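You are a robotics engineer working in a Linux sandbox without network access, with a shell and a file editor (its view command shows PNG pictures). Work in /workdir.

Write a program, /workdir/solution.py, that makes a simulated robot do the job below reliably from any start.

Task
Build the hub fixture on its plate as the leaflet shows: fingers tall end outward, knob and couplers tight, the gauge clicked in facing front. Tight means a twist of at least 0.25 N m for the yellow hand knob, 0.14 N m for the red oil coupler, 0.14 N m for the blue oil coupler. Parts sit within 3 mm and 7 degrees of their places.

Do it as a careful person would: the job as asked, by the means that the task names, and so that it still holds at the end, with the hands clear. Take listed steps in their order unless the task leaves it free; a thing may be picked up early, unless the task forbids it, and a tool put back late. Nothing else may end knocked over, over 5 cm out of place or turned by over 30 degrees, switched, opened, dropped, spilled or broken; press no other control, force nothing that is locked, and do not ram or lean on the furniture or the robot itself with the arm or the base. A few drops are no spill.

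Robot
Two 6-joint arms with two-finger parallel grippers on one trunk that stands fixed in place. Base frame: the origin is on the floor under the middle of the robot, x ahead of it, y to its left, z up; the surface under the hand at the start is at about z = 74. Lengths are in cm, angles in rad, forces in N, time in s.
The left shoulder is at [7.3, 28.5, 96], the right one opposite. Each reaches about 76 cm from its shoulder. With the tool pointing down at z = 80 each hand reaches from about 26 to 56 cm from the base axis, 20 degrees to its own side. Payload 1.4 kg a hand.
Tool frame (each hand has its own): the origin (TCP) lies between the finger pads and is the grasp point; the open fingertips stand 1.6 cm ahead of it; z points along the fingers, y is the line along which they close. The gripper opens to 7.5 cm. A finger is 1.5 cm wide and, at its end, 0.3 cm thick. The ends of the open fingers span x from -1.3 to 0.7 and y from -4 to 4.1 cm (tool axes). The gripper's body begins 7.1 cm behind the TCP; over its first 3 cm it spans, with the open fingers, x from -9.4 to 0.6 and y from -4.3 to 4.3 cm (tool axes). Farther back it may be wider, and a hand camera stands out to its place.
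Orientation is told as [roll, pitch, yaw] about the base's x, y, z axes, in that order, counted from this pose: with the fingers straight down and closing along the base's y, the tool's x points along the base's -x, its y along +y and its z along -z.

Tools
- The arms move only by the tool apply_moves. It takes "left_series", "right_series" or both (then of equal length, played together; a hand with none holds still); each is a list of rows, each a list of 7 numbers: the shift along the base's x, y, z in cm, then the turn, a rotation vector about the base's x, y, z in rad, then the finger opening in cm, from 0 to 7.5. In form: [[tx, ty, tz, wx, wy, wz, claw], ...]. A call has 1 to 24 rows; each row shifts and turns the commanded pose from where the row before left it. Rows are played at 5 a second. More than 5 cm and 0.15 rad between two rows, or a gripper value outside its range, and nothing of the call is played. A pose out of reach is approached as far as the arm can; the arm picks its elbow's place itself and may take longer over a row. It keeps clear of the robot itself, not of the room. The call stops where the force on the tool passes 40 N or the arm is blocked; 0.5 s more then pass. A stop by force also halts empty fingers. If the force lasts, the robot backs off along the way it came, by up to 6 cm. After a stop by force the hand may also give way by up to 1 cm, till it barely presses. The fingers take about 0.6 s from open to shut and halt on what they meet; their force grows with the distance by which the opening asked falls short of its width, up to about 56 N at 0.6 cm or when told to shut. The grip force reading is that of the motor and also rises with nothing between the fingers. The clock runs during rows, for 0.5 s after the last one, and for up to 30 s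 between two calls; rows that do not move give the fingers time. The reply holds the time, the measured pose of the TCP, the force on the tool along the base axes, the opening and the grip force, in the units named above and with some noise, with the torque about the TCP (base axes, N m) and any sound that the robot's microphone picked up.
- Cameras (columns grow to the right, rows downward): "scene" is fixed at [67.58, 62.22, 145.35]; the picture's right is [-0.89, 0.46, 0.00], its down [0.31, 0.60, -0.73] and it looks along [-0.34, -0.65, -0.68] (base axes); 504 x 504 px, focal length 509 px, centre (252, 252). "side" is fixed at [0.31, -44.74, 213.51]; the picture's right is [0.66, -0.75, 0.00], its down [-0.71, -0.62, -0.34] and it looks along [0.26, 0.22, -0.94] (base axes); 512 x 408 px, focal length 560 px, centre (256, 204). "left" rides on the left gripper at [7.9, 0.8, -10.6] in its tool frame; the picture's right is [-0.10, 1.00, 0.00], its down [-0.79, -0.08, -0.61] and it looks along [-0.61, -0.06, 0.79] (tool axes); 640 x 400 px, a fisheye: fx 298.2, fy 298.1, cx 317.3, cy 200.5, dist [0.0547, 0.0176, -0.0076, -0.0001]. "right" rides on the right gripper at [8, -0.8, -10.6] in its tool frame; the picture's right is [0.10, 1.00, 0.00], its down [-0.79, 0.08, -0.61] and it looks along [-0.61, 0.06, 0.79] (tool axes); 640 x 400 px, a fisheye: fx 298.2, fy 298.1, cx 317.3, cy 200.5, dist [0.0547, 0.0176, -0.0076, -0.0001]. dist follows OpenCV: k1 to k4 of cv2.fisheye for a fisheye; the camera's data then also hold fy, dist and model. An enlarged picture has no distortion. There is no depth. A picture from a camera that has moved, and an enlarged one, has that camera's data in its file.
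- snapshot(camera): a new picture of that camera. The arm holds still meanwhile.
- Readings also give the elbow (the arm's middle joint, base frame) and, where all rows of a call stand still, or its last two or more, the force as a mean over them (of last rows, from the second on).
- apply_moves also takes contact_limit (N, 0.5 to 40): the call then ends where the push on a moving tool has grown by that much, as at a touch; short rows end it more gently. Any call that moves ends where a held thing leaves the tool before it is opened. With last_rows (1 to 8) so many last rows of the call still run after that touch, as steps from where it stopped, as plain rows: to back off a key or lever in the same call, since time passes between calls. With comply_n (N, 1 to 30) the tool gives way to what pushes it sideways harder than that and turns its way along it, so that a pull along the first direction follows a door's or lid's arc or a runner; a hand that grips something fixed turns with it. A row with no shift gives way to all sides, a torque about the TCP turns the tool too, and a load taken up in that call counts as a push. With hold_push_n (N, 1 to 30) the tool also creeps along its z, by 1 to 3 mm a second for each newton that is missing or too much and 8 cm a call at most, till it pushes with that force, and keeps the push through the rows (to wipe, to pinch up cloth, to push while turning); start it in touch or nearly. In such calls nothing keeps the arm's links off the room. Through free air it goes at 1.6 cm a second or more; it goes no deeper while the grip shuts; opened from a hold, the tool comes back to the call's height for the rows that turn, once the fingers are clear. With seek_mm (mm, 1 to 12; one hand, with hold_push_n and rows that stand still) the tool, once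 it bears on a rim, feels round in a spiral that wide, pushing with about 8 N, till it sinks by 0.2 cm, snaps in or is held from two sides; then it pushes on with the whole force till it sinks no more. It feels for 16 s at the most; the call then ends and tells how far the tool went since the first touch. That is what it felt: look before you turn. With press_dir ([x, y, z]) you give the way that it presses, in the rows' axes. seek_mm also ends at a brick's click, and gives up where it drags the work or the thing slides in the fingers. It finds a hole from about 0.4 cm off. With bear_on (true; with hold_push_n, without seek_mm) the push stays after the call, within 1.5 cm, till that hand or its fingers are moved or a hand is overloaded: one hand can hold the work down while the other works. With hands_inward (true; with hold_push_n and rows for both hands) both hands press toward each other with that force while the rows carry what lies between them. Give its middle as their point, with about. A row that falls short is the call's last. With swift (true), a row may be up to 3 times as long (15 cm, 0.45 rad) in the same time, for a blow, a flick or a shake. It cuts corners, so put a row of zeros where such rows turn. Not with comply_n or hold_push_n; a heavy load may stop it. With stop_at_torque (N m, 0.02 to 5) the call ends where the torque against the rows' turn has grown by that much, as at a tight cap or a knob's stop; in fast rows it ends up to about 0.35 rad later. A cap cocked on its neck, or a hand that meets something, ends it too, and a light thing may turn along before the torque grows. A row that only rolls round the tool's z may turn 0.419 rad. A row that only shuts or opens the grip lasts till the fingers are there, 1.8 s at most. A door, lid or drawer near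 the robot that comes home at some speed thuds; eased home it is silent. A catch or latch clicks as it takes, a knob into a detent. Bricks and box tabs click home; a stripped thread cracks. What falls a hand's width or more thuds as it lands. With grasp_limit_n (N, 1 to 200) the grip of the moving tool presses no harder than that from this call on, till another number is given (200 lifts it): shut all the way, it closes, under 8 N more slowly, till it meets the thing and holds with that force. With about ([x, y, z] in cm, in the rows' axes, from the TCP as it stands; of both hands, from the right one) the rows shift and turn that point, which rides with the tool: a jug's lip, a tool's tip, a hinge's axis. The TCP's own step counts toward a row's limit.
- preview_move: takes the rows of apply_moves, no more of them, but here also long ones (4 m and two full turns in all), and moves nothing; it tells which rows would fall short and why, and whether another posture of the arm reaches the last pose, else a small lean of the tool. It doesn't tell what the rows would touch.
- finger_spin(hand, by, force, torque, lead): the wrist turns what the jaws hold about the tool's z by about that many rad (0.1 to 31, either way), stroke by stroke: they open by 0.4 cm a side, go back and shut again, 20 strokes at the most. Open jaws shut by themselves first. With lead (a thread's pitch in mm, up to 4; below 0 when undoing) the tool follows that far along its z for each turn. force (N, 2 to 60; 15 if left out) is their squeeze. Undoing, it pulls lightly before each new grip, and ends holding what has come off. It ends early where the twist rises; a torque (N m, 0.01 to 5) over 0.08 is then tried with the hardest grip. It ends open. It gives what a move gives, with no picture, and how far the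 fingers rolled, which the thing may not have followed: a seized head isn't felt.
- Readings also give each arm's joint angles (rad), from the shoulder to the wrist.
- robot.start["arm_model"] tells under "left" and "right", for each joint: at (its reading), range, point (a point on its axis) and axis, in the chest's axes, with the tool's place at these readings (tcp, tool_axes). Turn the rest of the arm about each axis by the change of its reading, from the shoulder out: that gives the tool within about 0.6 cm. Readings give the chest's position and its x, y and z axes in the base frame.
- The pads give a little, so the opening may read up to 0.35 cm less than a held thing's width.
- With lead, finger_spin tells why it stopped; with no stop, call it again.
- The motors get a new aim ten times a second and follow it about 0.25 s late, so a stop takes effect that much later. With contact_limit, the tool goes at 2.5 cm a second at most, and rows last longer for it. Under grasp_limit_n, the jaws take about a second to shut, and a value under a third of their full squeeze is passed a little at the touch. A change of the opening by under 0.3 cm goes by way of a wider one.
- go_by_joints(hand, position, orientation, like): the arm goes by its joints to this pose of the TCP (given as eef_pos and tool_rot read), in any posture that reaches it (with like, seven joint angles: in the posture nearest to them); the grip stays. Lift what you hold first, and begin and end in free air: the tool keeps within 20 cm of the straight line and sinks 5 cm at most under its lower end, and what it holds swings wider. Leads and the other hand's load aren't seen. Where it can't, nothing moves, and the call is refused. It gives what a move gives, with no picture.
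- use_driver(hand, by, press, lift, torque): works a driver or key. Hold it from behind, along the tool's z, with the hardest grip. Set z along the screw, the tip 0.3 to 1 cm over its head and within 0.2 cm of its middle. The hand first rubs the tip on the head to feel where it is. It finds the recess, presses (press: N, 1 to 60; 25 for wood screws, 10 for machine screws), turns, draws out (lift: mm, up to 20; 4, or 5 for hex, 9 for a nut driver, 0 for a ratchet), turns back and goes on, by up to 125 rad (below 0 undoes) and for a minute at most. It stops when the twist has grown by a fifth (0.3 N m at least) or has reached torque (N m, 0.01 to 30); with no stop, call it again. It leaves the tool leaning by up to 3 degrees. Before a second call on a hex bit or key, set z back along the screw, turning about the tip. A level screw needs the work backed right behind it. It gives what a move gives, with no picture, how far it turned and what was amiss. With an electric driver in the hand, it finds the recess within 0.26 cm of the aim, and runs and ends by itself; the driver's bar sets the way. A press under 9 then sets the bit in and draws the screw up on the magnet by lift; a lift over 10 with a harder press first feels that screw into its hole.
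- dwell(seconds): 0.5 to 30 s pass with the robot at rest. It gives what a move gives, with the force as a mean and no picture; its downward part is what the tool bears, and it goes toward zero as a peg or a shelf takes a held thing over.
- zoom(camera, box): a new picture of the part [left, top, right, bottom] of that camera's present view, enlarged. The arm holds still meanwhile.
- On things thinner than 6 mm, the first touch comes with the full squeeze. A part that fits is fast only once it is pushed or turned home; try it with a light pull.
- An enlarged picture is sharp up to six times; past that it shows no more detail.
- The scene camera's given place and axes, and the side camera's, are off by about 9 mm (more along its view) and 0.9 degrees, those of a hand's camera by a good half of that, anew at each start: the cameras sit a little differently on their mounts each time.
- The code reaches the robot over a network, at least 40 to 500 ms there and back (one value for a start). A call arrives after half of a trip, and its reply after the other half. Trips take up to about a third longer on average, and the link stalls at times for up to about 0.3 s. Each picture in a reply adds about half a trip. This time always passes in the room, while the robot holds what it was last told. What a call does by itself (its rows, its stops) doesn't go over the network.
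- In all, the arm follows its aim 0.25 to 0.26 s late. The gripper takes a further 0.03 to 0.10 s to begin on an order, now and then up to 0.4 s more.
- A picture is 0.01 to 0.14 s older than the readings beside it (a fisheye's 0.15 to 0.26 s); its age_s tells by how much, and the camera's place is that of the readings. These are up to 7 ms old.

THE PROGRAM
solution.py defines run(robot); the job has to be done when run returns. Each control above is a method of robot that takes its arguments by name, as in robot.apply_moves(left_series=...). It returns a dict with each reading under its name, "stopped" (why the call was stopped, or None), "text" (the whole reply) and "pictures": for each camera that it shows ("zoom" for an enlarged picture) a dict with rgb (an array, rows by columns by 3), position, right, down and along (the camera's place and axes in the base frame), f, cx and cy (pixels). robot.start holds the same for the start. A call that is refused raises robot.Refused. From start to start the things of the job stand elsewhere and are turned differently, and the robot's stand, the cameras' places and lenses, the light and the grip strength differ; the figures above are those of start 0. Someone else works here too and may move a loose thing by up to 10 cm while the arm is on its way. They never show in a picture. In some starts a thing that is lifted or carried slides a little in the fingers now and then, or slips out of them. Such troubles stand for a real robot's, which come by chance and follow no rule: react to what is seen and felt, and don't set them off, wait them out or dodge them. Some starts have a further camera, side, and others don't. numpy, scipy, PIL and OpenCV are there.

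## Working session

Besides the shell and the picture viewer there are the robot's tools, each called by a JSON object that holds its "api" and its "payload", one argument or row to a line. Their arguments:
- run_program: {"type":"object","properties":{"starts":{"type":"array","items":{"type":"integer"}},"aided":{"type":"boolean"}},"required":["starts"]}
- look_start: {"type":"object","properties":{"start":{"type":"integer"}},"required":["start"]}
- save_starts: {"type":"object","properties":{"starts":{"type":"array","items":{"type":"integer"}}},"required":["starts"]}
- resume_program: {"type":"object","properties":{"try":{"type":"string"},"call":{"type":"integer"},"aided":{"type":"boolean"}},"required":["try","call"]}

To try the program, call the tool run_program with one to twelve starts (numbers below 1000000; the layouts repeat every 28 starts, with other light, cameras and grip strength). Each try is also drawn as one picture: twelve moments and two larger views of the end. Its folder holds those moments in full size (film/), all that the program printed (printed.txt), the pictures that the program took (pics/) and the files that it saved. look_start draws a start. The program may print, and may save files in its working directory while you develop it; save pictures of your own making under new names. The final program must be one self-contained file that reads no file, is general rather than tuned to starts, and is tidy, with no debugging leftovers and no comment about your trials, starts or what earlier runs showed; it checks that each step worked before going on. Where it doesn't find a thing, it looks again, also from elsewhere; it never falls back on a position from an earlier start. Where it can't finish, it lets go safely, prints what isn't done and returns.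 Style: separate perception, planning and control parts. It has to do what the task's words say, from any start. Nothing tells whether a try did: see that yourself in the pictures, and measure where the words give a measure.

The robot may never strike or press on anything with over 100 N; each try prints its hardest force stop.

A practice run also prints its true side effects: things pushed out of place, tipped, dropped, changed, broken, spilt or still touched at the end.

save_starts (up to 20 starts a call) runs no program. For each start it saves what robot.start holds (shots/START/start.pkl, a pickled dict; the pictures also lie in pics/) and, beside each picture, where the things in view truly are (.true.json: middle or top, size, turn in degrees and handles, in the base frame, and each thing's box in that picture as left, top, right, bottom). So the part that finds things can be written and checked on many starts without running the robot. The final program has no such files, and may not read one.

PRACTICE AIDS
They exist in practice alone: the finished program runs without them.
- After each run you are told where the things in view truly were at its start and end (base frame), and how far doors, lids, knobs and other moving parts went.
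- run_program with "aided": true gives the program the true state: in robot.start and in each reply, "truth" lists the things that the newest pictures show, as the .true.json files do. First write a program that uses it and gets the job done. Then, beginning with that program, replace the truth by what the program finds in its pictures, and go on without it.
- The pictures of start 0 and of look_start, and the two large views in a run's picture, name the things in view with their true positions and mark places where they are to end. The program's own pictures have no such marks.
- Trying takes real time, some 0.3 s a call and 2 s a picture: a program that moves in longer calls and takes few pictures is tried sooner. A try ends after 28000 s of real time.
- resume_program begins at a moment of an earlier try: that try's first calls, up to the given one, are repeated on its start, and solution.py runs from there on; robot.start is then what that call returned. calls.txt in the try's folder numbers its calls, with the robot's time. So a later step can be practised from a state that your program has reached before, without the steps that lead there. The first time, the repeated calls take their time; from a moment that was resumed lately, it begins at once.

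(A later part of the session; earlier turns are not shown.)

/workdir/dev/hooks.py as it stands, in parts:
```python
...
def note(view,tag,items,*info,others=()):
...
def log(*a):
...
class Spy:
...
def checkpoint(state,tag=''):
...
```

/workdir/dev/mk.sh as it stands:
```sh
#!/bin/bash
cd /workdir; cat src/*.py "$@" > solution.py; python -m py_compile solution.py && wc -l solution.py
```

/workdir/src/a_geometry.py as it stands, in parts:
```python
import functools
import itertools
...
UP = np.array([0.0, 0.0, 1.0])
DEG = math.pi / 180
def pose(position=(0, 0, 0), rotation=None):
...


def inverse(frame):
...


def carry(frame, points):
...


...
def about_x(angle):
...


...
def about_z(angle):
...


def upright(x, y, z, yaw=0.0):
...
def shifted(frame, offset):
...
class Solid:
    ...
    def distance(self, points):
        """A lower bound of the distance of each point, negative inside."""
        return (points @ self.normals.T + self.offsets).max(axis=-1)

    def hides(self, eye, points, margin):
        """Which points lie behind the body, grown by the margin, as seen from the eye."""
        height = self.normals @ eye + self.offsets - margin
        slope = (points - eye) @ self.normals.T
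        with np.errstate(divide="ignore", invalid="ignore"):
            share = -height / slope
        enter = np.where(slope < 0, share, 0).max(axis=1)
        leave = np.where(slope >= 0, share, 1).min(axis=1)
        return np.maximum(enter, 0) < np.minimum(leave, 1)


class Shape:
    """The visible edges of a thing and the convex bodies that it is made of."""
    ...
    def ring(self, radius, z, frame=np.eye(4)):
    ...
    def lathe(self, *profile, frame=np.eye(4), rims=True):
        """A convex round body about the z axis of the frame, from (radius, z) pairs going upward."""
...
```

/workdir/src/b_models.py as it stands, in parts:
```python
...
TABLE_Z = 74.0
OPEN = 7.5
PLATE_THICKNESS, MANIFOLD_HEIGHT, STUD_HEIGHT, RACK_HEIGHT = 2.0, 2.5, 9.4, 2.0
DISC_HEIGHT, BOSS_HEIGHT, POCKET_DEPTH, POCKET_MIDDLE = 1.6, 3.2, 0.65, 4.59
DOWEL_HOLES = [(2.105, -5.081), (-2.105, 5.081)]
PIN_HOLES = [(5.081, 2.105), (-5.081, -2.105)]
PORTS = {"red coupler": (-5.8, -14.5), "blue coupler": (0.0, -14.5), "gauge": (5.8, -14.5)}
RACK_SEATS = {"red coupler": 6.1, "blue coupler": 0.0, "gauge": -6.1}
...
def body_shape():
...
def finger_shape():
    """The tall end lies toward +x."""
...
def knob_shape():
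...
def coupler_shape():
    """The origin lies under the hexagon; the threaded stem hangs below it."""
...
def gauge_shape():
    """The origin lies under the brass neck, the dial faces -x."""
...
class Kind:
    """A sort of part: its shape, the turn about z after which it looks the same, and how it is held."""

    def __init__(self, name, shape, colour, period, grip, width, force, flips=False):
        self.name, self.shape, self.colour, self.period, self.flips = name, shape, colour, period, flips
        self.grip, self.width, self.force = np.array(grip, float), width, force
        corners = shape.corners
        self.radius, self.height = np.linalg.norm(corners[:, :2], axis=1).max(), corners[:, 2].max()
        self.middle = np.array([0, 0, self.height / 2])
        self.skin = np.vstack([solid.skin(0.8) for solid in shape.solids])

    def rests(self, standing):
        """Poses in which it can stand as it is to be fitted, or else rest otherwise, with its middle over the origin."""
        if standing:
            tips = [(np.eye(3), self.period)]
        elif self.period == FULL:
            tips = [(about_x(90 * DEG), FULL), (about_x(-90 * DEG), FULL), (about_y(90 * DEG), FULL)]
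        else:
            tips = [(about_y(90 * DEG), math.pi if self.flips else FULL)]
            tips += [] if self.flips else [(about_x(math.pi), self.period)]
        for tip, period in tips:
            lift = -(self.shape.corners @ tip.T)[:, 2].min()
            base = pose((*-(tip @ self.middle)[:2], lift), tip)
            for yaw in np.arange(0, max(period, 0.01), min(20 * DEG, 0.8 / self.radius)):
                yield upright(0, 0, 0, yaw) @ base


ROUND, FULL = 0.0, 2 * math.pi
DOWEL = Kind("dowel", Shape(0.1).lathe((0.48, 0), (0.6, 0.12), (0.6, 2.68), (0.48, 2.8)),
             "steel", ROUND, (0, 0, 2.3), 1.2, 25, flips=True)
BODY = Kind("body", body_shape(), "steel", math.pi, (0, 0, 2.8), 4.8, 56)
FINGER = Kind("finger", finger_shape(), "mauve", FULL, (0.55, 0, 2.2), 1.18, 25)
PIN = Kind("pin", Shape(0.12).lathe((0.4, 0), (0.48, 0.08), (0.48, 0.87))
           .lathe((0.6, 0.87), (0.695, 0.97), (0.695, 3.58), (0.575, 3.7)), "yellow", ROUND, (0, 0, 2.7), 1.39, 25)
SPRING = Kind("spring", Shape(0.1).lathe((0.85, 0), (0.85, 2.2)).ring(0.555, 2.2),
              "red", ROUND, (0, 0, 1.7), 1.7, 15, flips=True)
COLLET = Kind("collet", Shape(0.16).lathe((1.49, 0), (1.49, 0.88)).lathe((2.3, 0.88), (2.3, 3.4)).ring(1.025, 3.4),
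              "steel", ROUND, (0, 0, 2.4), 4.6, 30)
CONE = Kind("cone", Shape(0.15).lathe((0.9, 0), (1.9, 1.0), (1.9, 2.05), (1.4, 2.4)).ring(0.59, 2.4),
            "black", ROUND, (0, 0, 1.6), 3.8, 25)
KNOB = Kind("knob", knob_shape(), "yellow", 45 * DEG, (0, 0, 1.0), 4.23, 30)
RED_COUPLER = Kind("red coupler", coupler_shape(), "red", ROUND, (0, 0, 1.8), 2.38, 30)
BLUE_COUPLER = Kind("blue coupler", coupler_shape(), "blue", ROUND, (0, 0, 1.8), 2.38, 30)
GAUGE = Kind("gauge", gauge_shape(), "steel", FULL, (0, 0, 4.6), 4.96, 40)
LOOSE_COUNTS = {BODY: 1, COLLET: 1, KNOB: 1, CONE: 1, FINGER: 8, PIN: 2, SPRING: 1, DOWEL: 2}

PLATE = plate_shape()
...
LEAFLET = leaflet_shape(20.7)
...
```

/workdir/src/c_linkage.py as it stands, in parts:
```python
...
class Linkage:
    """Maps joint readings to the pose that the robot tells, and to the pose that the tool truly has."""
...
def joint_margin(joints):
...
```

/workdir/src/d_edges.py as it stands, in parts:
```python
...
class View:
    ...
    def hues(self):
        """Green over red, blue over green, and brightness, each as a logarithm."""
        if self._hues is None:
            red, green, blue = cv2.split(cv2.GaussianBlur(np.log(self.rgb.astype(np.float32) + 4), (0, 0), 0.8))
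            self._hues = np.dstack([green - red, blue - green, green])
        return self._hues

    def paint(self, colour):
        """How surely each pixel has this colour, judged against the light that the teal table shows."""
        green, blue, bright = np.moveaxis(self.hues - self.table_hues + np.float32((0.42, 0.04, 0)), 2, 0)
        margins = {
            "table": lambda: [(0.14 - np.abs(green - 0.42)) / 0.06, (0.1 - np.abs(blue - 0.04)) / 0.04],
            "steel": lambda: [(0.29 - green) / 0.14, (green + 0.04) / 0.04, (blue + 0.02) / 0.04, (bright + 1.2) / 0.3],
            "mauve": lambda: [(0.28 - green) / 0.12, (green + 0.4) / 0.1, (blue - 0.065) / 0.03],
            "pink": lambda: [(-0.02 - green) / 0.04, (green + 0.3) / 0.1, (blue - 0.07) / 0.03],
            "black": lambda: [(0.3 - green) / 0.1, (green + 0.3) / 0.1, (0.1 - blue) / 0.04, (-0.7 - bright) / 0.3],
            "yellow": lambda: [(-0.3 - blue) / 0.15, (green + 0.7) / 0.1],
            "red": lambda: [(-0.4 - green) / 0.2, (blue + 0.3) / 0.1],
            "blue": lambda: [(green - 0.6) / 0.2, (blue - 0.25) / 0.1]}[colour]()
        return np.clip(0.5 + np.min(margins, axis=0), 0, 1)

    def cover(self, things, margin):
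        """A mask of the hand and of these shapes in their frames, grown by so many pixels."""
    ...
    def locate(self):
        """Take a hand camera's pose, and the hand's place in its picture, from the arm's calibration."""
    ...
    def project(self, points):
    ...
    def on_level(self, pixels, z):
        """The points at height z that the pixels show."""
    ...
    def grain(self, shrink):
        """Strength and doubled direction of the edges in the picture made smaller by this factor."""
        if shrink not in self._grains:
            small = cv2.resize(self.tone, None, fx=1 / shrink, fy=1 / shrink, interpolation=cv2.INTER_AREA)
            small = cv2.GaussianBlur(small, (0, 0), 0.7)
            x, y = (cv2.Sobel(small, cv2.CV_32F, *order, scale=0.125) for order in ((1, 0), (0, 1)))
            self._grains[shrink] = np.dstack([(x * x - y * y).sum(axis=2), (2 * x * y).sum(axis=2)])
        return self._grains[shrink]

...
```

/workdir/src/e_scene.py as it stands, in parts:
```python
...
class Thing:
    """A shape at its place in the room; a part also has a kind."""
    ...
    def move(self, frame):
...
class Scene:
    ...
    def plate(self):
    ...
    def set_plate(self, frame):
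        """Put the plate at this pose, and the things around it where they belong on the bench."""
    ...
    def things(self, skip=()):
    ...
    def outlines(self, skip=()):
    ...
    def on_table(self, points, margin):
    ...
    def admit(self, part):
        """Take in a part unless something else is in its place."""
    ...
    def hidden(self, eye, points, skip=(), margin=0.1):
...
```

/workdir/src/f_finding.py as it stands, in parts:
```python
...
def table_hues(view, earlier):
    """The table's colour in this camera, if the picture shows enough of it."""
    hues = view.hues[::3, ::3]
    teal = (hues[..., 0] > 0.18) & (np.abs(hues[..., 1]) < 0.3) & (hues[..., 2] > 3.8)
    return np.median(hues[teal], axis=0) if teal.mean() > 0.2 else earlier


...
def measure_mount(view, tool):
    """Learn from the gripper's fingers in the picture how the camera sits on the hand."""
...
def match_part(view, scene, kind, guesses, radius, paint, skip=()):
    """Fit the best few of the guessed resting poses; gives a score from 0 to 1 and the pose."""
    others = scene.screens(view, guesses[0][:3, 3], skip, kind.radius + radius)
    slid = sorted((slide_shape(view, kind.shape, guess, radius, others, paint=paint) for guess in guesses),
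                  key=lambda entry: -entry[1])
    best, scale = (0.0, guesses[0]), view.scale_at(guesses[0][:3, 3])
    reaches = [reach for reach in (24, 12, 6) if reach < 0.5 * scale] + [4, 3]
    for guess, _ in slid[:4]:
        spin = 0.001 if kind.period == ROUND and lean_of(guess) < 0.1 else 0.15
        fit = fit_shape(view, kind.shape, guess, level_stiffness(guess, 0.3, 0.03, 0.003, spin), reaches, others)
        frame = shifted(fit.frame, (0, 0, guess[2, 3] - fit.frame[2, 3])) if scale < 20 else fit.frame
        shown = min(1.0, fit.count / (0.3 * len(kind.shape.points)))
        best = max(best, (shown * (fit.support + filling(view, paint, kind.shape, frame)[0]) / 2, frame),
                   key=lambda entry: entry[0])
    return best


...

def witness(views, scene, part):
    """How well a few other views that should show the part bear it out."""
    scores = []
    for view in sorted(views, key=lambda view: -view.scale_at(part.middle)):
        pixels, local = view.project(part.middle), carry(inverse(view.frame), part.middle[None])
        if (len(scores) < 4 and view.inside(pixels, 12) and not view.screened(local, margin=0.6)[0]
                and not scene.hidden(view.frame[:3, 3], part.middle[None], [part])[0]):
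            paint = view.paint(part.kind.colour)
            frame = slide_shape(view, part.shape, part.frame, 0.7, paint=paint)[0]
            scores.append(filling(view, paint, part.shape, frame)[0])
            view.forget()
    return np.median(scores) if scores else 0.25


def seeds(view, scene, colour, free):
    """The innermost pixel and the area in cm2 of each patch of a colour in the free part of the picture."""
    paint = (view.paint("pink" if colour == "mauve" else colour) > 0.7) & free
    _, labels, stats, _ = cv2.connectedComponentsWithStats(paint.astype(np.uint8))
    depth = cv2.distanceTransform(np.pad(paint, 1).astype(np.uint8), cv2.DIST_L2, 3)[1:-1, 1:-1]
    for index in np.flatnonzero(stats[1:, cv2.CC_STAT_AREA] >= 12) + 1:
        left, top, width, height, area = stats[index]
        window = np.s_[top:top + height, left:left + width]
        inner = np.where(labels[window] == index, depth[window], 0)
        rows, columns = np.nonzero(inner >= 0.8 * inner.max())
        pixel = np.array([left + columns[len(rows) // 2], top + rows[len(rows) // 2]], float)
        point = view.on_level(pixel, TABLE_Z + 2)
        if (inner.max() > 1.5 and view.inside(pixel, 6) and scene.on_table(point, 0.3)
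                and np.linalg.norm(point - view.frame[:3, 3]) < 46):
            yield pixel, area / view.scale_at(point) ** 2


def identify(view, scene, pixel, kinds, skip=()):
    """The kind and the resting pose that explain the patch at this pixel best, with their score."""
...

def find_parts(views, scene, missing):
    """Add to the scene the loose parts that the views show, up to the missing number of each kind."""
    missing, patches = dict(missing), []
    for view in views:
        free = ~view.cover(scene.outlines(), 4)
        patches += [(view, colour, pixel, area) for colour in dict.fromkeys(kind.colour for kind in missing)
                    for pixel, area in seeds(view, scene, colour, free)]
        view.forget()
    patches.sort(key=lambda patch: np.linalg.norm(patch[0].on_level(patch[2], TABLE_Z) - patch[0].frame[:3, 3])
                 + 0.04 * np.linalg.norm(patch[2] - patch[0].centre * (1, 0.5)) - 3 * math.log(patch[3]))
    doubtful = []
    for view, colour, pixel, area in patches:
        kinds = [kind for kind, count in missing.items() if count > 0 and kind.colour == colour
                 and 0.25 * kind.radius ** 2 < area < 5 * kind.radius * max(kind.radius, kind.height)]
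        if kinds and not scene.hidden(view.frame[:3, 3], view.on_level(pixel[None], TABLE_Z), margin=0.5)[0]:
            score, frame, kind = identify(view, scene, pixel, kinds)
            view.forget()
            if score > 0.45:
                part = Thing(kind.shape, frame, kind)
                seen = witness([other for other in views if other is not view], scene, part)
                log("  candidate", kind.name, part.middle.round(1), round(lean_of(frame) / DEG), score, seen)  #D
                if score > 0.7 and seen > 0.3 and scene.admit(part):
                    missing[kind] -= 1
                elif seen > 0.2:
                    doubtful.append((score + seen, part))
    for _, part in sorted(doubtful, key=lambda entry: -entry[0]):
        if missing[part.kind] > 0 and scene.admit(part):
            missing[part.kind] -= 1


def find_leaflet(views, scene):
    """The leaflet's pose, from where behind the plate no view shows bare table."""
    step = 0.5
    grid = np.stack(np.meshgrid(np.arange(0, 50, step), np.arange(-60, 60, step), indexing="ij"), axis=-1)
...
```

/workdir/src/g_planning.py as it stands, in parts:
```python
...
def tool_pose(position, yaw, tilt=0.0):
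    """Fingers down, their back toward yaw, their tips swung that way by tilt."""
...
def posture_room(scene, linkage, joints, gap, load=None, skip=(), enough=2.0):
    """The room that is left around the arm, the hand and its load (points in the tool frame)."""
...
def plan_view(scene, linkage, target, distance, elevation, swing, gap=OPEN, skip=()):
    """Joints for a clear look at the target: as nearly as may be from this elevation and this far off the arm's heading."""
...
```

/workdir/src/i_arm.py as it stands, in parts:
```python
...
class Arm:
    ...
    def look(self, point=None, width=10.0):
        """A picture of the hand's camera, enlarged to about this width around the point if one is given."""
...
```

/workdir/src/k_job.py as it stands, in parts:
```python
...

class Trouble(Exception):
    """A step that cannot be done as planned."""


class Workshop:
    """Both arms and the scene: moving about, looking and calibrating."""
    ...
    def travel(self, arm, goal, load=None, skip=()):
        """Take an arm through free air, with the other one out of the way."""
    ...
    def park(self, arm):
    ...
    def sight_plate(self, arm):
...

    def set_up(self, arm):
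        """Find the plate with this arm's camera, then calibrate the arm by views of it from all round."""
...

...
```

```bash
cd /workdir && python - <<'E'
p='/workdir/src/d_edges.py';s=open(p).read()
s=s.replace('''            red, green, blue = cv2.split(cv2.GaussianBlur(np.log(self.rgb.astype(np.float32) + 4), (0, 0), 0.8))
            self._hues = np.dstack([green - red, blue - green, green])''','''            red, green, blue = cv2.split(cv2.GaussianBlur(np.log(self.rgb.astype(np.float32) + 4), (0, 0), 0.8))
            self._hues = np.stack([green - red, blue - green, green])''')
s=s.replace("np.moveaxis(self.hues - self.table_hues + np.float32((0.42, 0.04, 0)), 2, 0)","self.hues + (np.float32((0.42, 0.04, 0)) - self.table_hues)[:, None, None]")
s=s.replace("return np.clip(0.5 + np.min(margins, axis=0), 0, 1)","return np.clip(0.5 + functools.reduce(np.minimum, margins), 0, 1)")
s=s.replace("np.dstack([(x * x - y * y).sum(axis=2), (2 * x * y).sum(axis=2)])","cv2.merge([sum(cv2.split(x * x - y * y)), sum(cv2.split(2 * x * y))])")
open(p,'w').write(s)
p='/workdir/src/a_geometry.py';s=open(p).read()
s=s.replace('''        height = self.normals @ eye + self.offsets - margin
        slope = (points - eye) @ self.normals.T
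        with np.errstate(divide="ignore", invalid="ignore"):
            share = -height / slope
        enter = np.where(slope < 0, share, 0).max(axis=1)
        leave = np.where(slope >= 0, share, 1).min(axis=1)
''','''        height = (self.normals @ eye + self.offsets - margin)[:, None]
        slope = self.normals @ (points - eye).T
        if ((height > 0) & (height + slope > 0)).all(axis=1).any():
            return np.zeros(len(points), bool)
        with np.errstate(divide="ignore", invalid="ignore"):
            share = -height / slope
        enter = np.where(slope < 0, share, 0).max(axis=0)
        leave = np.where(slope >= 0, share, 1).min(axis=0)
''')
s=s.replace("return (points @ self.normals.T + self.offsets).max(axis=-1)","return (self.normals @ points.T + self.offsets[:, None]).max(axis=0)")
open(p,'w').write(s)

p='/workdir/src/f_finding.py';s=open(p).read()
s=s.replace('''    hues = view.hues[::3, ::3]
    teal = (hues[..., 0] > 0.18) & (np.abs(hues[..., 1]) < 0.3) & (hues[..., 2] > 3.8)
    return np.median(hues[teal], axis=0) if teal.mean() > 0.2 else earlier''','''    hues = view.hues[:, ::3, ::3]
    teal = (hues[0] > 0.18) & (np.abs(hues[1]) < 0.3) & (hues[2] > 3.8)
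    return np.median(hues[:, teal], axis=1) if teal.mean() > 0.2 else earlier''')
a=s.index('def witness(');b=s.index('def seeds(');s=s[:a]+s[b:]
a=s.index('def find_parts(');b=s.index('def find_leaflet(')
s=s[:a]+'''def strange_patches(view, scene, kinds, reach):
    """Patches within reach of the camera that nothing known explains, each with the kinds that it may be of."""
    free = ~view.cover(scene.outlines(), 4)
    for colour in ("yellow", "red", "blue", "mauve", "black", "steel"):
        if any(kind.colour == colour for kind in kinds):
            for pixel, area in sorted(seeds(view, scene, colour, free, reach), key=lambda seed: -seed[1]):
                yield pixel, [kind for kind in kinds if kind.colour == colour
                              and 0.25 * kind.radius ** 2 < area < 5 * kind.radius * max(kind.radius, kind.height)]


'''+s[b:]
s=s.replace("def seeds(view, scene, colour, free):","def seeds(view, scene, colour, free, reach):").replace("view.frame[:3, 3]) < 46):","view.frame[:3, 3]) < reach):")
s=s.replace("frame = shifted(fit.frame, (0, 0, guess[2, 3] - fit.frame[2, 3])) if scale < 20 else fit.frame\n        shown","shown").replace("kind.shape, frame)[0]) / 2, frame),","kind.shape, fit.frame)[0]) / 2, fit.frame),")
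open(p,'w').write(s)

p='/workdir/src/b_models.py';s=open(p).read()
s=s.replace('''    """A sort of part: its shape, the turn about z after which it looks the same, and how it is held."""

    def __init__(self, name, shape, colour, period, grip, width, force, flips=False):
        self.name, self.shape, self.colour, self.period, self.flips = name, shape, colour, period, flips
        self.grip, self.width, self.force = np.array(grip, float), width, force
''','''    """A sort of part: its shape, the turn about z after which it is the same again, and how it is held.

    The pads take it at x = grip, reach down to z = lowest, and find it so wide along y and along x.
    """

    def __init__(self, name, shape, colour, period, widths, lowest, force, grip=0.0, flips=False):
        self.name, self.shape, self.colour, self.period, self.flips = name, shape, colour, period, flips
        self.widths, self.lowest, self.force, self.grip = widths, lowest, force, grip
''')
a=s.index('ROUND, FULL');b=s.index('LOOSE_COUNTS')
s=s[:a]+'''ROUND, FULL = 0.0, 2 * math.pi
DOWEL = Kind("dowel", Shape(0.1).lathe((0.48, 0), (0.6, 0.12), (0.6, 2.68), (0.48, 2.8)),
             "steel", ROUND, (1.2, 1.2), 1.35, 30, flips=True)
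BODY = Kind("body", body_shape(), "steel", math.pi, (4.8, 4.8), 1.85, 200)
FINGER = Kind("finger", finger_shape(), "mauve", FULL, (1.18, 3.1), 1.1, 30, grip=0.4)
PIN = Kind("pin", Shape(0.12).lathe((0.4, 0), (0.48, 0.08), (0.48, 0.87))
           .lathe((0.6, 0.87), (0.695, 0.97), (0.695, 3.58), (0.575, 3.7)), "yellow", ROUND, (1.39, 1.39), 1.9, 30)
SPRING = Kind("spring", Shape(0.1).lathe((0.85, 0), (0.85, 2.2)).ring(0.555, 2.2),
              "red", ROUND, (1.7, 1.7), 1.15, 15, flips=True)
COLLET = Kind("collet", Shape(0.16).lathe((1.49, 0), (1.49, 0.88)).lathe((2.3, 0.88), (2.3, 3.4)).ring(1.025, 3.4),
              "steel", ROUND, (4.6, 4.6), 1.7, 30)
CONE = Kind("cone", Shape(0.15).lathe((0.9, 0), (1.9, 1.0), (1.9, 2.05), (1.4, 2.4)).ring(0.59, 2.4),
            "black", ROUND, (3.8, 3.8), 0.7, 25)
KNOB = Kind("knob", knob_shape(), "yellow", 45 * DEG, (4.23, 4.23), 0.25, 30)
RED_COUPLER = Kind("red coupler", coupler_shape(), "red", ROUND, (2.38, 2.38), 1.0, 30)
BLUE_COUPLER = Kind("blue coupler", coupler_shape(), "blue", ROUND, (2.38, 2.38), 1.0, 30)
GAUGE = Kind("gauge", gauge_shape(), "steel", FULL, (4.96, 2.05), 3.1, 200)
'''+s[b:]
open(p,'w').write(s)
E
cat > src/h_grasps.py <<'E'
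# =============================================================================
# Planning: how to hold a part on its way
# =============================================================================

PAD = np.array([(0.5, 0, 1.8), (0.1, 0, 1.8), (-1.3, 0, 0.84), (-3.05, 0, -1.13), (0.55, 0, -1.13)])
TILTS = np.array([-28, -20, -10, 0, 8, 16, 24, 32, 40, 48, 55, 62]) * DEG

Grip = collections.namedtuple("Grip", "tool width cost")
Hold = collections.namedtuple("Hold", "arm grip frame opening cost")


def pad_on(point, yaw, tilt):
    """The tool pose at which the lower end of the pads has the height of the point and lies around it."""
    frame = tool_pose((0, 0, 0), 0, tilt)
    x, _, z = carry(frame, PAD).T
    level = z.min() + 0.6
    crossings = [x[a] + (x[b] - x[a]) * (level - z[a]) / (z[b] - z[a])
                 for a, b in zip(range(5), (1, 2, 3, 4, 0)) if (z[a] < level) != (z[b] < level)]
    return upright(*point, yaw) @ shifted(frame, (-np.mean(crossings), 0, -z.min()))


def grips(kind, frame):
    """The ways to take a part that rests in this pose, as tool poses in the part's own frame."""
    standing = frame[2, 2] > 0.9
    if abs(frame[2, 2]) < 0.9 and kind.period != FULL:
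        sides = [(frame[:3, :3].T @ np.cross(UP, frame[:3, 2]) * sign, 0) for sign in (1, -1)]
    else:
        step = {ROUND: FULL, FULL: 90 * DEG, math.pi: 15 * DEG}.get(kind.period, kind.period)
        sides = [(about_z(angle)[:, 1], index % 2) for index, angle in enumerate(np.arange(0, kind.period or 1, step))]
    for closing, across in sides:
        way = frame[:3, :3] @ closing
        if abs(way[2]) < 0.3:
            if standing:
                point = carry(frame, (kind.grip, 0, kind.lowest))
            else:
                point = carry(frame, (kind.grip, 0, min(kind.lowest + 0.7, kind.height - 0.6)))
                point[2] = max(point[2] - 1.0, carry(frame, kind.shape.corners)[:, 2].min() + 0.17)
            awkward = kind is FINGER and across
            for tilt in TILTS:
                tool = pad_on(point - (0, 0, 0.25 * awkward * standing), math.atan2(-way[0], way[1]), tilt)
                yield Grip(inverse(frame) @ tool, kind.widths[across], 3.0 * awkward)


def posture_cost(linkage, tool):
    """How ill a pose suits the arm; infinite if it is out of reach."""
    joints = linkage.joints(tool)
    margin = joint_margin(joints)
    if margin < 0.04:
        return np.inf
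    return 4 * max(0, 0.25 - margin) + 3 * max(0, 1.0 - joints[2]) + 0.15 * abs(joints[5]) + 0.3 * abs(joints[4] - 1.57)


class Site:
    """A place where a part is taken or left, with the poses that will do there and what each costs."""

    def __init__(self, scene, part, frame, rise, taking, care=1.0):
        kind = part.kind
        self.scene, self.part, self.frame, self.rise, self.taking, self.care = scene, part, frame, rise, taking, care
        spins = np.arange(0, FULL, kind.period or 15 * DEG) if abs(frame[2, 2]) > 0.9 else [0]
        self.variants = [(frame @ upright(0, 0, 0, spin), 0.0) for spin in spins]
        if kind is FINGER and frame[2, 2] > 0.9:
            yaws, rolls = ((0, -12, 12, -24, 24), (0, -7, 7, -14, 14)) if taking else ((0,), (0, -3, 3, -6, 6, -9, 9))
            self.variants = [(frame @ pose((0, 0, 0.01 * abs(roll)), about_z(yaw * DEG) @ about_x(roll * DEG)),
                              0.07 * abs(yaw) + (0.15 if taking else 0.35) * abs(roll))
                             for yaw, roll in itertools.product(yaws, rolls)]

    def hold(self, arm, grip):
        """The best way for this arm to stand here with this grip, or None."""
        ranked = []
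        for frame, cost in self.variants:
            tool = frame @ grip.tool
            if tool[2, 2] < -0.4:
                ranked.append((cost + posture_cost(arm.linkage, tool), frame, tool))
        best = None
        for cost, frame, tool in sorted(ranked, key=lambda entry: entry[0]):
            tilt = math.acos(-tool[2, 2]) if tool[2, 2] > -1 else 0.0
            cost += self.care * (0.8 * tilt + 3 * max(0, tilt - 0.6))
            if cost >= (best.cost if best else np.inf):
                break
            cost += 0.3 * posture_cost(arm.linkage, shifted(tool, self.rise * UP))
            for spare in (1.8, 1.1, 0.6) if self.taking else (0.7,):
                opening = min(OPEN, grip.width + spare)
                room = self._room(arm.linkage, tool, opening) if cost < np.inf else -1
                total = cost + 4 * (0.25 - room) + self.taking * 0.7 * (1.8 - spare)
                if room > -0.03 and total < (best.cost if best else np.inf):
                    best = Hold(arm, grip, frame, opening, total)
                if room >= 0.25:
                    break
        return best

    def _room(self, linkage, tool, opening):
        room = 0.25
        for height in (0, 1.2, 2.5, 4, 6, 8, 10, 12):
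            if height <= self.rise and room > -0.03:
                room = posture_room(self.scene, linkage, linkage.joints(shifted(tool, height * UP)), opening,
                                    skip=[self.part], enough=room)
        return room


def plan_carry(arms, source, target):
    """The best pair of holds that takes a part from one site straight to the other, with its cost."""
    best = (np.inf, None, None)
    for arm, grip in itertools.product(arms, grips(source.part.kind, source.frame)):
        leave = target.hold(arm, grip)
        if leave and grip.cost + leave.cost < best[0]:
            take = source.hold(arm, grip)
            if take and grip.cost + leave.cost + take.cost < best[0]:
                best = (grip.cost + leave.cost + take.cost, take, leave)
    return best


def free_spots(scene, part):
    """Places on the table, well away from everything, where the part could stand for a while."""
    grid = np.stack(np.meshgrid(np.arange(-20, 12, 2.0), np.arange(-56, 46, 2.0)), axis=-1).reshape(-1, 2)
    spots = carry(scene.plate, np.c_[grid, np.full(len(grid), -PLATE_THICKNESS)])
    room = np.full(len(spots), 9.0)
    for thing in scene.things([part]):
        room = np.minimum(room, np.linalg.norm(np.maximum(0, np.maximum(thing.low - spots, spots - thing.high))[:, :2],
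                                               axis=1))
    room -= part.kind.radius
    usable = (room > 1.3) & scene.on_table(spots, part.kind.radius + 2.5)
    return spots[usable], room[usable]


def plan_relay(arms, source, target):
    """Holds that take a part to a spot on the table from which it can go on to the target, with the whole cost."""
    scene, part, kind = source.scene, source.part, source.part.kind

    def leading(site, frame):
        holds = [site.hold(arm, grip) for arm, grip in itertools.product(arms, grips(kind, frame))]
        holds = sorted((hold for hold in holds if hold), key=lambda hold: hold.cost + hold.grip.cost)
        return [hold for arm in arms for hold in [hold for hold in holds if hold.arm is arm][:4]]

    def least(site, holds):
        pairs = [(site.hold(hold.arm, hold.grip), hold) for hold in holds]
        return min(((here.cost + there.cost + there.grip.cost, there, here) for here, there in pairs if here),
                   key=lambda entry: entry[0], default=(np.inf, None, None))

    takes, leaves = leading(source, source.frame), leading(target, target.frame)
    spots, room = free_spots(scene, part)
    best = (np.inf, None, None, None)
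    for first, second in itertools.product({hold.arm for hold in takes}, {hold.arm for hold in leaves}):
        unease = 0.6 * np.maximum(0, 4.5 - room) + 0.02 * np.linalg.norm(spots - target.frame[:3, 3], axis=1)
        for arm in (first, second):
            unease += 0.1 * np.abs(np.linalg.norm((spots - arm.linkage.shoulder)[:, :2], axis=1) - 40)
        for _ in range(min(3, len(spots))):
            spot = spots[unease.argmin()]
            unease[np.linalg.norm(spots - spot, axis=1) < 5] += 2
            for yaw in np.arange(0, kind.period if kind.period > 1 else 1, 30 * DEG)[:12 if kind.period > 1 else 1]:
                site = Site(scene, part, upright(*spot, yaw), 4, taking=False, care=0.3)
                site.variants = [variant for variant in site.variants if not variant[1]]
                cost, take, leave = least(site, [hold for hold in takes if hold.arm is first])
                if cost < best[0]:
                    cost += least(site, [hold for hold in leaves if hold.arm is second])[0]
                    best = min(best, (cost, take, leave, site), key=lambda entry: entry[0])
    return best


E
sed -i 's/^import functools/import collections\nimport functools/' src/a_geometry.py
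cat >> src/b_models.py <<'E'
DOWEL_DEPTH, PIN_DEPTH, RECESS_FLOOR = 1.2, 0.87, 2.32
SEATS = {
    DOWEL: [pose((x, y, -DOWEL_DEPTH)) for x, y in DOWEL_HOLES],
    BODY: [pose()],
    FINGER: [upright(0, 0, DISC_HEIGHT - POCKET_DEPTH, index * 45 * DEG) @ pose((POCKET_MIDDLE, 0, 0))
             for index in range(8)],
    PIN: [pose((x, y, DISC_HEIGHT - PIN_DEPTH)) for x, y in PIN_HOLES],
    SPRING: [pose((0, 0, RECESS_FLOOR))],
    COLLET: [pose((0, 0, RECESS_FLOOR))],
    CONE: [pose((0, 0, 5.6))],
    KNOB: [pose((0, 0, 8.0))],
    **{kind: [pose((*PORTS[kind.name], MANIFOLD_HEIGHT))] for kind in (RED_COUPLER, BLUE_COUPLER, GAUGE)}}


E
cat > w/plan.py <<'E'
exec(open('dev/lib.py').read())
K={'dowel':DOWEL,'pin':PIN,'body':BODY,'finger':FINGER,'spring':SPRING,'collet':COLLET,'cone':CONE}
pl=pickle.load(open('w/plates.pkl','rb'))
class A:
    def __init__(s,side): s.side=side;s.linkage=Linkage(side,np.eye(4))
arms=[A('right'),A('left')]
for s in map(int,sys.argv[1].split(',')):
    tr={}
    for f in glob.glob(f'shots/{s}/pics/*.true.json'):
        for t in json.load(open(f))['things']: tr[(t['name'],tuple(t['centre']))]=t
    sc=Scene();sc.set_plate(upright(pl[s][0],pl[s][1],76));sc.fixed['leaflet']=Thing(LEAFLET,sc.plate@pose((18,0,-2)))
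    for t in tr.values():
        k=[K[n] for n in K if n in t['name']][0];sc.parts.append(Thing(k.shape,upright(*t['centre'][:2],74,t['yaw']*DEG),k))
    for k in (RED_COUPLER,BLUE_COUPLER,GAUGE): sc.parts.append(Thing(k.shape,sc.fixed['rack'].frame@pose((0,RACK_SEATS[k.name],2)),k))
    t0=time.time();out=[]
    for k,seats in SEATS.items():
        for seat in seats:
            ps=[p for p in sc.parts if p.kind is k and not p.fitted]
            if not ps: continue
            p=ps[0];src=Site(sc,p,p.frame,5.5,True,0.3);tg=Site(sc,p,sc.plate@seat,10.5-seat[2,3] if np.abs(seat[:2,3]).max()<.1 else 4,False)
            c,a,b=plan_carry(arms,src,tg);d=lambda h:f'{h.arm.side[0]}{round(math.acos(min(1,-h.grip.tool[2,2]))/DEG)}'+('X' if h.grip.cost else '')
            if c<5: out.append(f'{k.name[:3]}:{d(a)}/{c:.1f}')
            else:
                c2,a2,b2,site=plan_relay(arms,src,tg)
                out.append(f'{k.name[:3]}:'+(f'{d(a)}/{c:.1f}' if c<c2+1 else f'R{c2:.1f}' if a2 else 'NONE'))
            p.move(sc.plate@seat);p.fitted=True
    print(s,np.round(pl[s][:2]),' '.join(out),f'{time.time()-t0:.0f}s')
E
OMP_NUM_THREADS=1 python w/plan.py 0,19,21 & OMP_NUM_THREADS=1 python w/plan.py 13,9,4; wait
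```

```text
0 [ 44. -13.] dow:r0/0.9 dow:r0/0.9 bod:r24/0.5 fin:r24/1.4 fin:r8/0.2 fin:r0/0.2 fin:r0/0.4 fin:R1.3 fin:R1.0 fin:r16/1.9 fin:r8/0.4 pin:r8/1.1 pin:r8/1.1 spr:r8/0.6 col:l32/0.7 con:r10/0.5 red:r0/0.0 blu:r0/0.2 gau:r0/0.2 38s
19 [58. -2.] dow:r32/1.4 dow:l32/1.4 bod:l40/1.5 fin:NONE fin:NONE fin:r40X/7.1 fin:R3.1 fin:R3.2 fin:R1.5 fin:R3.9 fin:R8.7 pin:l48/3.4 pin:l32/1.8 spr:l48/3.5 col:r32/1.1 con:r32/1.0 red:r8/0.2 blu:r24/0.7 gau:r32/1.2 53s
13 [57.  8.] dow:r40/2.3 dow:l24/1.3 bod:l32/1.0 fin:NONE fin:R7.2 fin:R3.6 fin:R1.0 fin:R2.1 fin:R2.8 fin:r40X/7.0 fin:R10.5 pin:l40/2.1 pin:NONE spr:l32/1.0 col:l32/0.7 con:l32/0.7 red:r16/0.4 blu:r32/0.9 gau:r40/1.9 46s
9 [58. -9.] dow:r32/1.5 dow:r32/1.5 bod:R3.2 fin:NONE fin:R11.0 fin:r32X/5.3 fin:R2.1 fin:R2.4 fin:R2.2 fin:r0/3.4 fin:R7.3 pin:NONE pin:r24/2.5 spr:r32/1.3 col:l48/2.2 con:r32/0.6 red:r8/0.2 blu:r24/0.7 gau:r32/0.8 48s
4 [53.  3.] dow:r32/1.4 dow:r32/2.1 bod:l32/1.1 fin:R6.5 fin:R4.5 fin:R5.0 fin:r32X/4.9 fin:R1.1 fin:R2.0 fin:R3.8 fin:r32X/5.1 pin:l32/2.0 pin:l16/1.2 spr:l24/0.9 col:l32/0.6 con:l24/0.6 red:r8/0.2 blu:r16/0.5 gau:r32/0.7 61sTraceback (most recent call last):
  File "/workdir/w/plan.py", line 11, in <module>
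    sc=Scene();sc.set_plate(upright(pl[s][0],pl[s][1],76));sc.fixed['leaflet']=Thing(LEAFLET,sc.plate@pose((18,0,-2)))
                                    ~~^^^
KeyError: 21
```

```bash
cd /workdir && python - <<'E'
p='/workdir/src/k_job.py';s=open(p).read()
a=s.index('    def set_up(self, arm):')
s=s[:a]+'''    def first_sight(self, arm):
        """Look round from high above the table until the plate shows, and measure the camera's mount."""
        linkage, seen = arm.linkage, False
        for attempt, (y, x) in enumerate(itertools.product((-8, -22, 8), (40, 33, 47))):
            if "plate" in self.scene.fixed:
                joints = plan_view(self.scene, linkage, carry(self.scene.plate, (0, -4, 0.5)), 36, 60 * DEG,
                                   0.2 * attempt * (-1) ** attempt)
            else:
                joints = linkage.joints(tool_pose((x, y, 99), 0.3 * linkage.mirror, 0.25))
            if joints is not None:
                self.travel(arm, joints)
                if not linkage.mount_information.any():
                    measure_mount(arm.look(carry(arm.tool, (0, 0, -0.5)), 14), arm.tool)
                seen = self.sight_plate(arm) or seen
                if seen and linkage.mount_information.any():
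                    return
        raise Trouble(f"the {arm.side} camera does not find the plate")

    def set_up(self, arm):
        """Calibrate an arm by views of the plate from all round."""
        self.first_sight(arm)
        for distance, elevation, swing in ((32, 65, 0), (27, 75, 50), (30, 80, 105), (26, 50, 30), (25, 80, 0),
                                           (26, 50, -30), (27, 75, -50), (30, 80, -105)):
            joints = plan_view(self.scene, arm.linkage, carry(self.scene.plate, (0, -4, 0.5)),
                               distance, elevation * DEG, swing * DEG)
            if joints is not None:
                self.travel(arm, joints)
                self.sight_plate(arm)

    def missing(self):
        return [kind for kind, count in COUNTS.items() if sum(part.kind is kind for part in self.scene.parts) < count]

    def scan(self, arm, reach=40):
        """Zoom in on whatever this camera shows that is not known yet, and take in the parts among it."""
        scene, view = self.scene, arm.look()
        for pixel, kinds in strange_patches(view, scene, self.missing(), reach):
            kinds = [kind for kind in kinds if kind in self.missing()]
            point = view.on_level(pixel, TABLE_Z + 1.5)
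            if not kinds or scene.hidden(view.frame[:3, 3], view.on_level(pixel[None], TABLE_Z), margin=0.4)[0]:
                continue
            close = arm.look(point, max(9, 3.6 * max(kind.radius for kind in kinds)))
            score, frame, kind = identify(close, scene, close.project(point), kinds)
            note(close, "scan", [(kind.shape, frame)] if kind else [], kind and kind.name, score)  #D
            if score > SURE:
                scene.admit(Thing(kind.shape, frame, kind))

    def sweep(self, spots, swing=0.0, elevation=85 * DEG):
        """Look down at spots of the bench, given in the plate's axes, while parts are missing."""
        for x, y in spots:
            target = carry(self.scene.plate, (x, y, 0.5))
            for arm in sorted(self.arms, key=lambda arm: np.linalg.norm(target - arm.linkage.shoulder)
                              - 8 * (arm is self.busy)) if self.missing() else ():
                heading = math.atan2(*(target - arm.linkage.shoulder)[1::-1])
                joints = plan_view(self.scene, arm.linkage, target, 30, elevation, swing - heading,
                                   skip=self.scene.things([self.scene.fixed["beam"]]))
                if joints is not None:
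                    self.travel(arm, joints)
                    self.scan(arm)
                    break

    def survey(self):
        right, left = self.arms
        scene = self.scene
        self.park(left)
        self.set_up(right)
        self.set_up(left)
        for view in self.views:
            view.locate()
        leaflet = find_leaflet(self.views, scene)
        if leaflet is not None:
            scene.fixed["leaflet"] = Thing(LEAFLET, leaflet)
        self.views = []
        for kind in (RED_COUPLER, BLUE_COUPLER, GAUGE):
            seat = scene.fixed["rack"].frame @ pose((0, RACK_SEATS[kind.name], RACK_HEIGHT))
            scene.parts.append(Thing(kind.shape, seat, kind))
        self.sweep([(-2, 20), (12, 8), (10, 33), (-4, 40), (-18, 30), (-16, 8),
                    (-16, -14), (-3, -25), (12, -17), (12, -38), (-3, -44), (-18, -38)])


'''
s=s.replace('class Trouble(Exception):','SURE = 0.56\n\n\nclass Trouble(Exception):')
open(p,'w').write(s)
p='/workdir/src/b_models.py';s=open(p).read()
s=s.replace("LOOSE_COUNTS = {BODY: 1, COLLET: 1, KNOB: 1, CONE: 1, FINGER: 8, PIN: 2, SPRING: 1, DOWEL: 2}\n","")
s=s.rstrip()+"\nCOUNTS = {kind: len(seats) for kind, seats in SEATS.items()}\n\n\n"
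open(p,'w').write(s)
E
cat > dev/e7.py <<'E'
def run(robot):
    Spy.robot=robot;t0=time.time();w=Workshop(Spy());w.survey();w.park(w.busy)
    w.truth=robot.start.get('truth');checkpoint(w);print(len(w.sightings),w.scene.plate[:3,3],[k.name for k in w.missing()],Spy.calls,'real',round(time.time()-t0),'cpu',round(time.process_time()))
    if abs(w.scene.plate[0,3]-42)<2 and abs(w.scene.plate[1,3]+12)<3:
        r,l=w.arms;V=[]
        for yaw,tilt in ((-1.2,0.5),(0.0,0.3),(1.0,0.0),(-1.5,0.0),(-0.7,1.0)):
            w.busy=None;r.opening=1.2;T=tool_pose((40,-14,98),yaw,tilt);q=r.linkage.joints(T)
            if joint_margin(q)<0: continue
            w.travel(r,q);w.busy=None
            c=carry(r.tool,(1,0,-7));E=tool_pose((0,0,0),-1.35,1.15);eye=c+(-6,30,1.5);E=shifted(E,eye-carry(E,l.linkage.mount[:3,3]));q=l.linkage.joints(E)
            if joint_margin(q)<0: print('no',q);continue
            w.travel(l,q);v=l.look(c,32);V.append((v,r.tool,r.gap))
        w.V=V;checkpoint(w)
E
dev/mk.sh dev/hooks.py dev/e7.py
```

```text
1523 solution.py
```

{"api": "run_program", "payload": {
  "starts": [0,9,25],
  "aided": true
}}

```text
start 0: the program ran to its end; ended at 147 s after 104 calls; force stops 0; side effects: none; picture: runs/016_start0/film.png
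truly, at the start (base frame, cm): steel dowel middle [28.8, 6.6, 75.4], turned -17.0 degrees; brass stop pin middle [45.6, -33.4, 75.8], turned -6.0 degrees; steel dowel middle [22.0, -18.0, 75.4], turned -93.0 degrees; brass stop pin middle [30.8, -23.5, 75.8], turned 180.0 degrees; grey fixture body middle [48.6, 5.1, 75.6], turned -166.0 degrees; rest finger middle [34.0, -31.8, 75.7], turned 1.0 degrees; rest finger middle [33.2, -36.9, 75.7], turned -18.0 degrees; rest finger middle [39.8, -36.3, 75.7], turned 3.0 degrees; rest finger middle [40.5, -43.6, 75.7], turned -32.0 degrees; rest finger middle [55.4, -23.9, 75.7], turned -10.0 degrees; rest finger middle [50.1, -37.9, 75.7], turned -26.0 degrees; rest finger middle [58.2, -37.8, 75.7], turned 16.0 degrees; rest finger middle [49.3, -47.5, 75.7], turned -27.0 degrees; red spring middle [33.0, 10.3, 75.1], turned 8.0 degrees; slotted collet middle [50.1, 30.3, 75.7], turned 132.0 degrees; black spreader cone middle [23.1, -9.5, 75.2], turned -97.0 degrees
truly, at the end (base frame, cm): steel dowel middle [28.8, 6.6, 75.4], turned -17.0 degrees; brass stop pin middle [45.6, -33.4, 75.8], turned -6.0 degrees; steel dowel middle [22.0, -18.0, 75.4], turned -93.0 degrees; brass stop pin middle [30.8, -23.5, 75.8], turned 180.0 degrees; grey fixture body middle [48.6, 5.1, 75.6], turned -166.0 degrees; rest finger middle [34.0, -31.8, 75.7], turned 1.0 degrees; rest finger middle [33.2, -36.9, 75.7], turned -18.0 degrees; rest finger middle [39.8, -36.3, 75.7], turned 3.0 degrees; rest finger middle [40.5, -43.6, 75.7], turned -32.0 degrees; rest finger middle [55.4, -23.9, 75.7], turned -10.0 degrees; rest finger middle [50.1, -37.9, 75.7], turned -26.0 degrees; rest finger middle [58.2, -37.8, 75.7], turned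 16.0 degrees; rest finger middle [49.3, -47.5, 75.7], turned -27.0 degrees; red spring middle [33.0, 10.3, 75.1], turned 8.0 degrees; slotted collet middle [50.1, 30.3, 75.7], turned 132.0 degrees; black spreader cone middle [23.1, -9.5, 75.2], turned -97.0 degrees
18 [ 41.495 -11.454  76.   ] ['dowel'] 88 real 167 cpu 28

start 9: the program ran to its end; ended at 131 s after 90 calls; force stops 0; side effects: none; picture: runs/016_start9/film.png
truly, at the start (base frame, cm): steel dowel middle [47.7, -6.3, 75.4], turned -54.0 degrees; brass stop pin middle [37.0, -22.0, 75.8], turned 107.0 degrees; steel dowel middle [48.4, -23.6, 75.4], turned 32.0 degrees; brass stop pin middle [59.3, -45.5, 75.8], turned 142.0 degrees; grey fixture body middle [62.5, 8.1, 75.6], turned -72.0 degrees; rest finger middle [54.7, -29.2, 75.7], turned 13.0 degrees; rest finger middle [64.3, -29.5, 75.7], turned -35.0 degrees; rest finger middle [55.5, -33.2, 75.7], turned 13.0 degrees; rest finger middle [54.9, -48.7, 75.7], turned 3.0 degrees; rest finger middle [55.3, -37.8, 75.7], turned 9.0 degrees; rest finger middle [65.3, -33.1, 75.7], turned 5.0 degrees; rest finger middle [49.1, -34.1, 75.7], turned -31.0 degrees; rest finger middle [67.3, -50.8, 75.7], turned -12.0 degrees; red spring middle [41.7, -24.4, 75.1], turned 69.0 degrees; slotted collet middle [60.2, 35.3, 75.7], turned -137.0 degrees; black spreader cone middle [43.2, 11.4, 75.2], turned -162.0 degrees
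truly, at the end (base frame, cm): steel dowel middle [47.7, -6.3, 75.4], turned -54.0 degrees; brass stop pin middle [37.0, -22.0, 75.8], turned 107.0 degrees; steel dowel middle [48.4, -23.6, 75.4], turned 32.0 degrees; brass stop pin middle [59.3, -45.5, 75.8], turned 142.0 degrees; grey fixture body middle [62.5, 8.1, 75.6], turned -72.0 degrees; rest finger middle [54.7, -29.2, 75.7], turned 13.0 degrees; rest finger middle [64.3, -29.5, 75.7], turned -35.0 degrees; rest finger middle [55.5, -33.2, 75.7], turned 13.0 degrees; rest finger middle [54.9, -48.7, 75.7], turned 3.0 degrees; rest finger middle [55.3, -37.8, 75.7], turned 9.0 degrees; rest finger middle [65.3, -33.1, 75.7], turned 5.0 degrees; rest finger middle [49.1, -34.1, 75.7], turned -31.0 degrees; rest finger middle [67.3, -50.8, 75.7], turned -12.0 degrees; red spring middle [41.7, -24.4, 75.1], turned 69.0 degrees; slotted collet middle [60.2, 35.3, 75.7], turned -137.0 degrees; black spreader cone middle [43.2, 11.4, 75.2], turned -162.0 degrees
18 [ 57.176 -10.052  76.   ] ['dowel'] 90 real 177 cpu 31

start 25: the program ran to its end; ended at 108 s after 84 calls; force stops 0; side effects: none; picture: runs/016_start25/film.png
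truly, at the start (base frame, cm): steel dowel middle [33.1, -24.0, 75.4], turned -72.0 degrees; brass stop pin middle [41.8, -13.3, 74.7], turned 87.0 degrees; steel dowel middle [32.9, 16.5, 75.4], turned 94.0 degrees; brass stop pin middle [51.5, -27.1, 75.8], turned -12.0 degrees; grey fixture body middle [51.8, 13.7, 75.6], turned 29.0 degrees; rest finger middle [57.2, -25.0, 75.7], turned -26.0 degrees; rest finger middle [47.8, -34.8, 75.7], turned -20.0 degrees; rest finger middle [61.3, -43.1, 75.7], turned 5.0 degrees; rest finger middle [61.2, -46.3, 75.7], turned -17.0 degrees; rest finger middle [46.2, -27.3, 75.7], turned -7.0 degrees; rest finger middle [63.0, -33.5, 75.7], turned 15.0 degrees; rest finger middle [57.7, -33.3, 75.7], turned 6.0 degrees; rest finger middle [47.1, -44.4, 75.7], turned -15.0 degrees; red spring middle [42.7, -5.0, 75.1], turned 127.0 degrees; slotted collet middle [62.2, 34.7, 75.7], turned 123.0 degrees; black spreader cone middle [36.8, 8.9, 75.2], turned -150.0 degrees
truly, at the end (base frame, cm): steel dowel middle [33.1, -24.0, 75.4], turned -72.0 degrees; brass stop pin middle [41.8, -13.3, 74.7], turned 87.0 degrees; steel dowel middle [32.9, 16.5, 75.4], turned 94.0 degrees; brass stop pin middle [51.5, -27.1, 75.8], turned -12.0 degrees; grey fixture body middle [51.8, 13.7, 75.6], turned 29.0 degrees; rest finger middle [57.2, -25.0, 75.7], turned -26.0 degrees; rest finger middle [47.8, -34.8, 75.7], turned -20.0 degrees; rest finger middle [61.3, -43.1, 75.7], turned 5.0 degrees; rest finger middle [61.2, -46.3, 75.7], turned -17.0 degrees; rest finger middle [46.2, -27.3, 75.7], turned -7.0 degrees; rest finger middle [63.0, -33.5, 75.7], turned 15.0 degrees; rest finger middle [57.7, -33.3, 75.7], turned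 6.0 degrees; rest finger middle [47.1, -44.4, 75.7], turned -15.0 degrees; red spring middle [42.7, -5.0, 75.1], turned 127.0 degrees; slotted collet middle [62.2, 34.7, 75.7], turned 123.0 degrees; black spreader cone middle [36.8, 8.9, 75.2], turned -150.0 degrees
18 [52.956 -4.753 76.   ] [] 84 real 160 cpu 27
```

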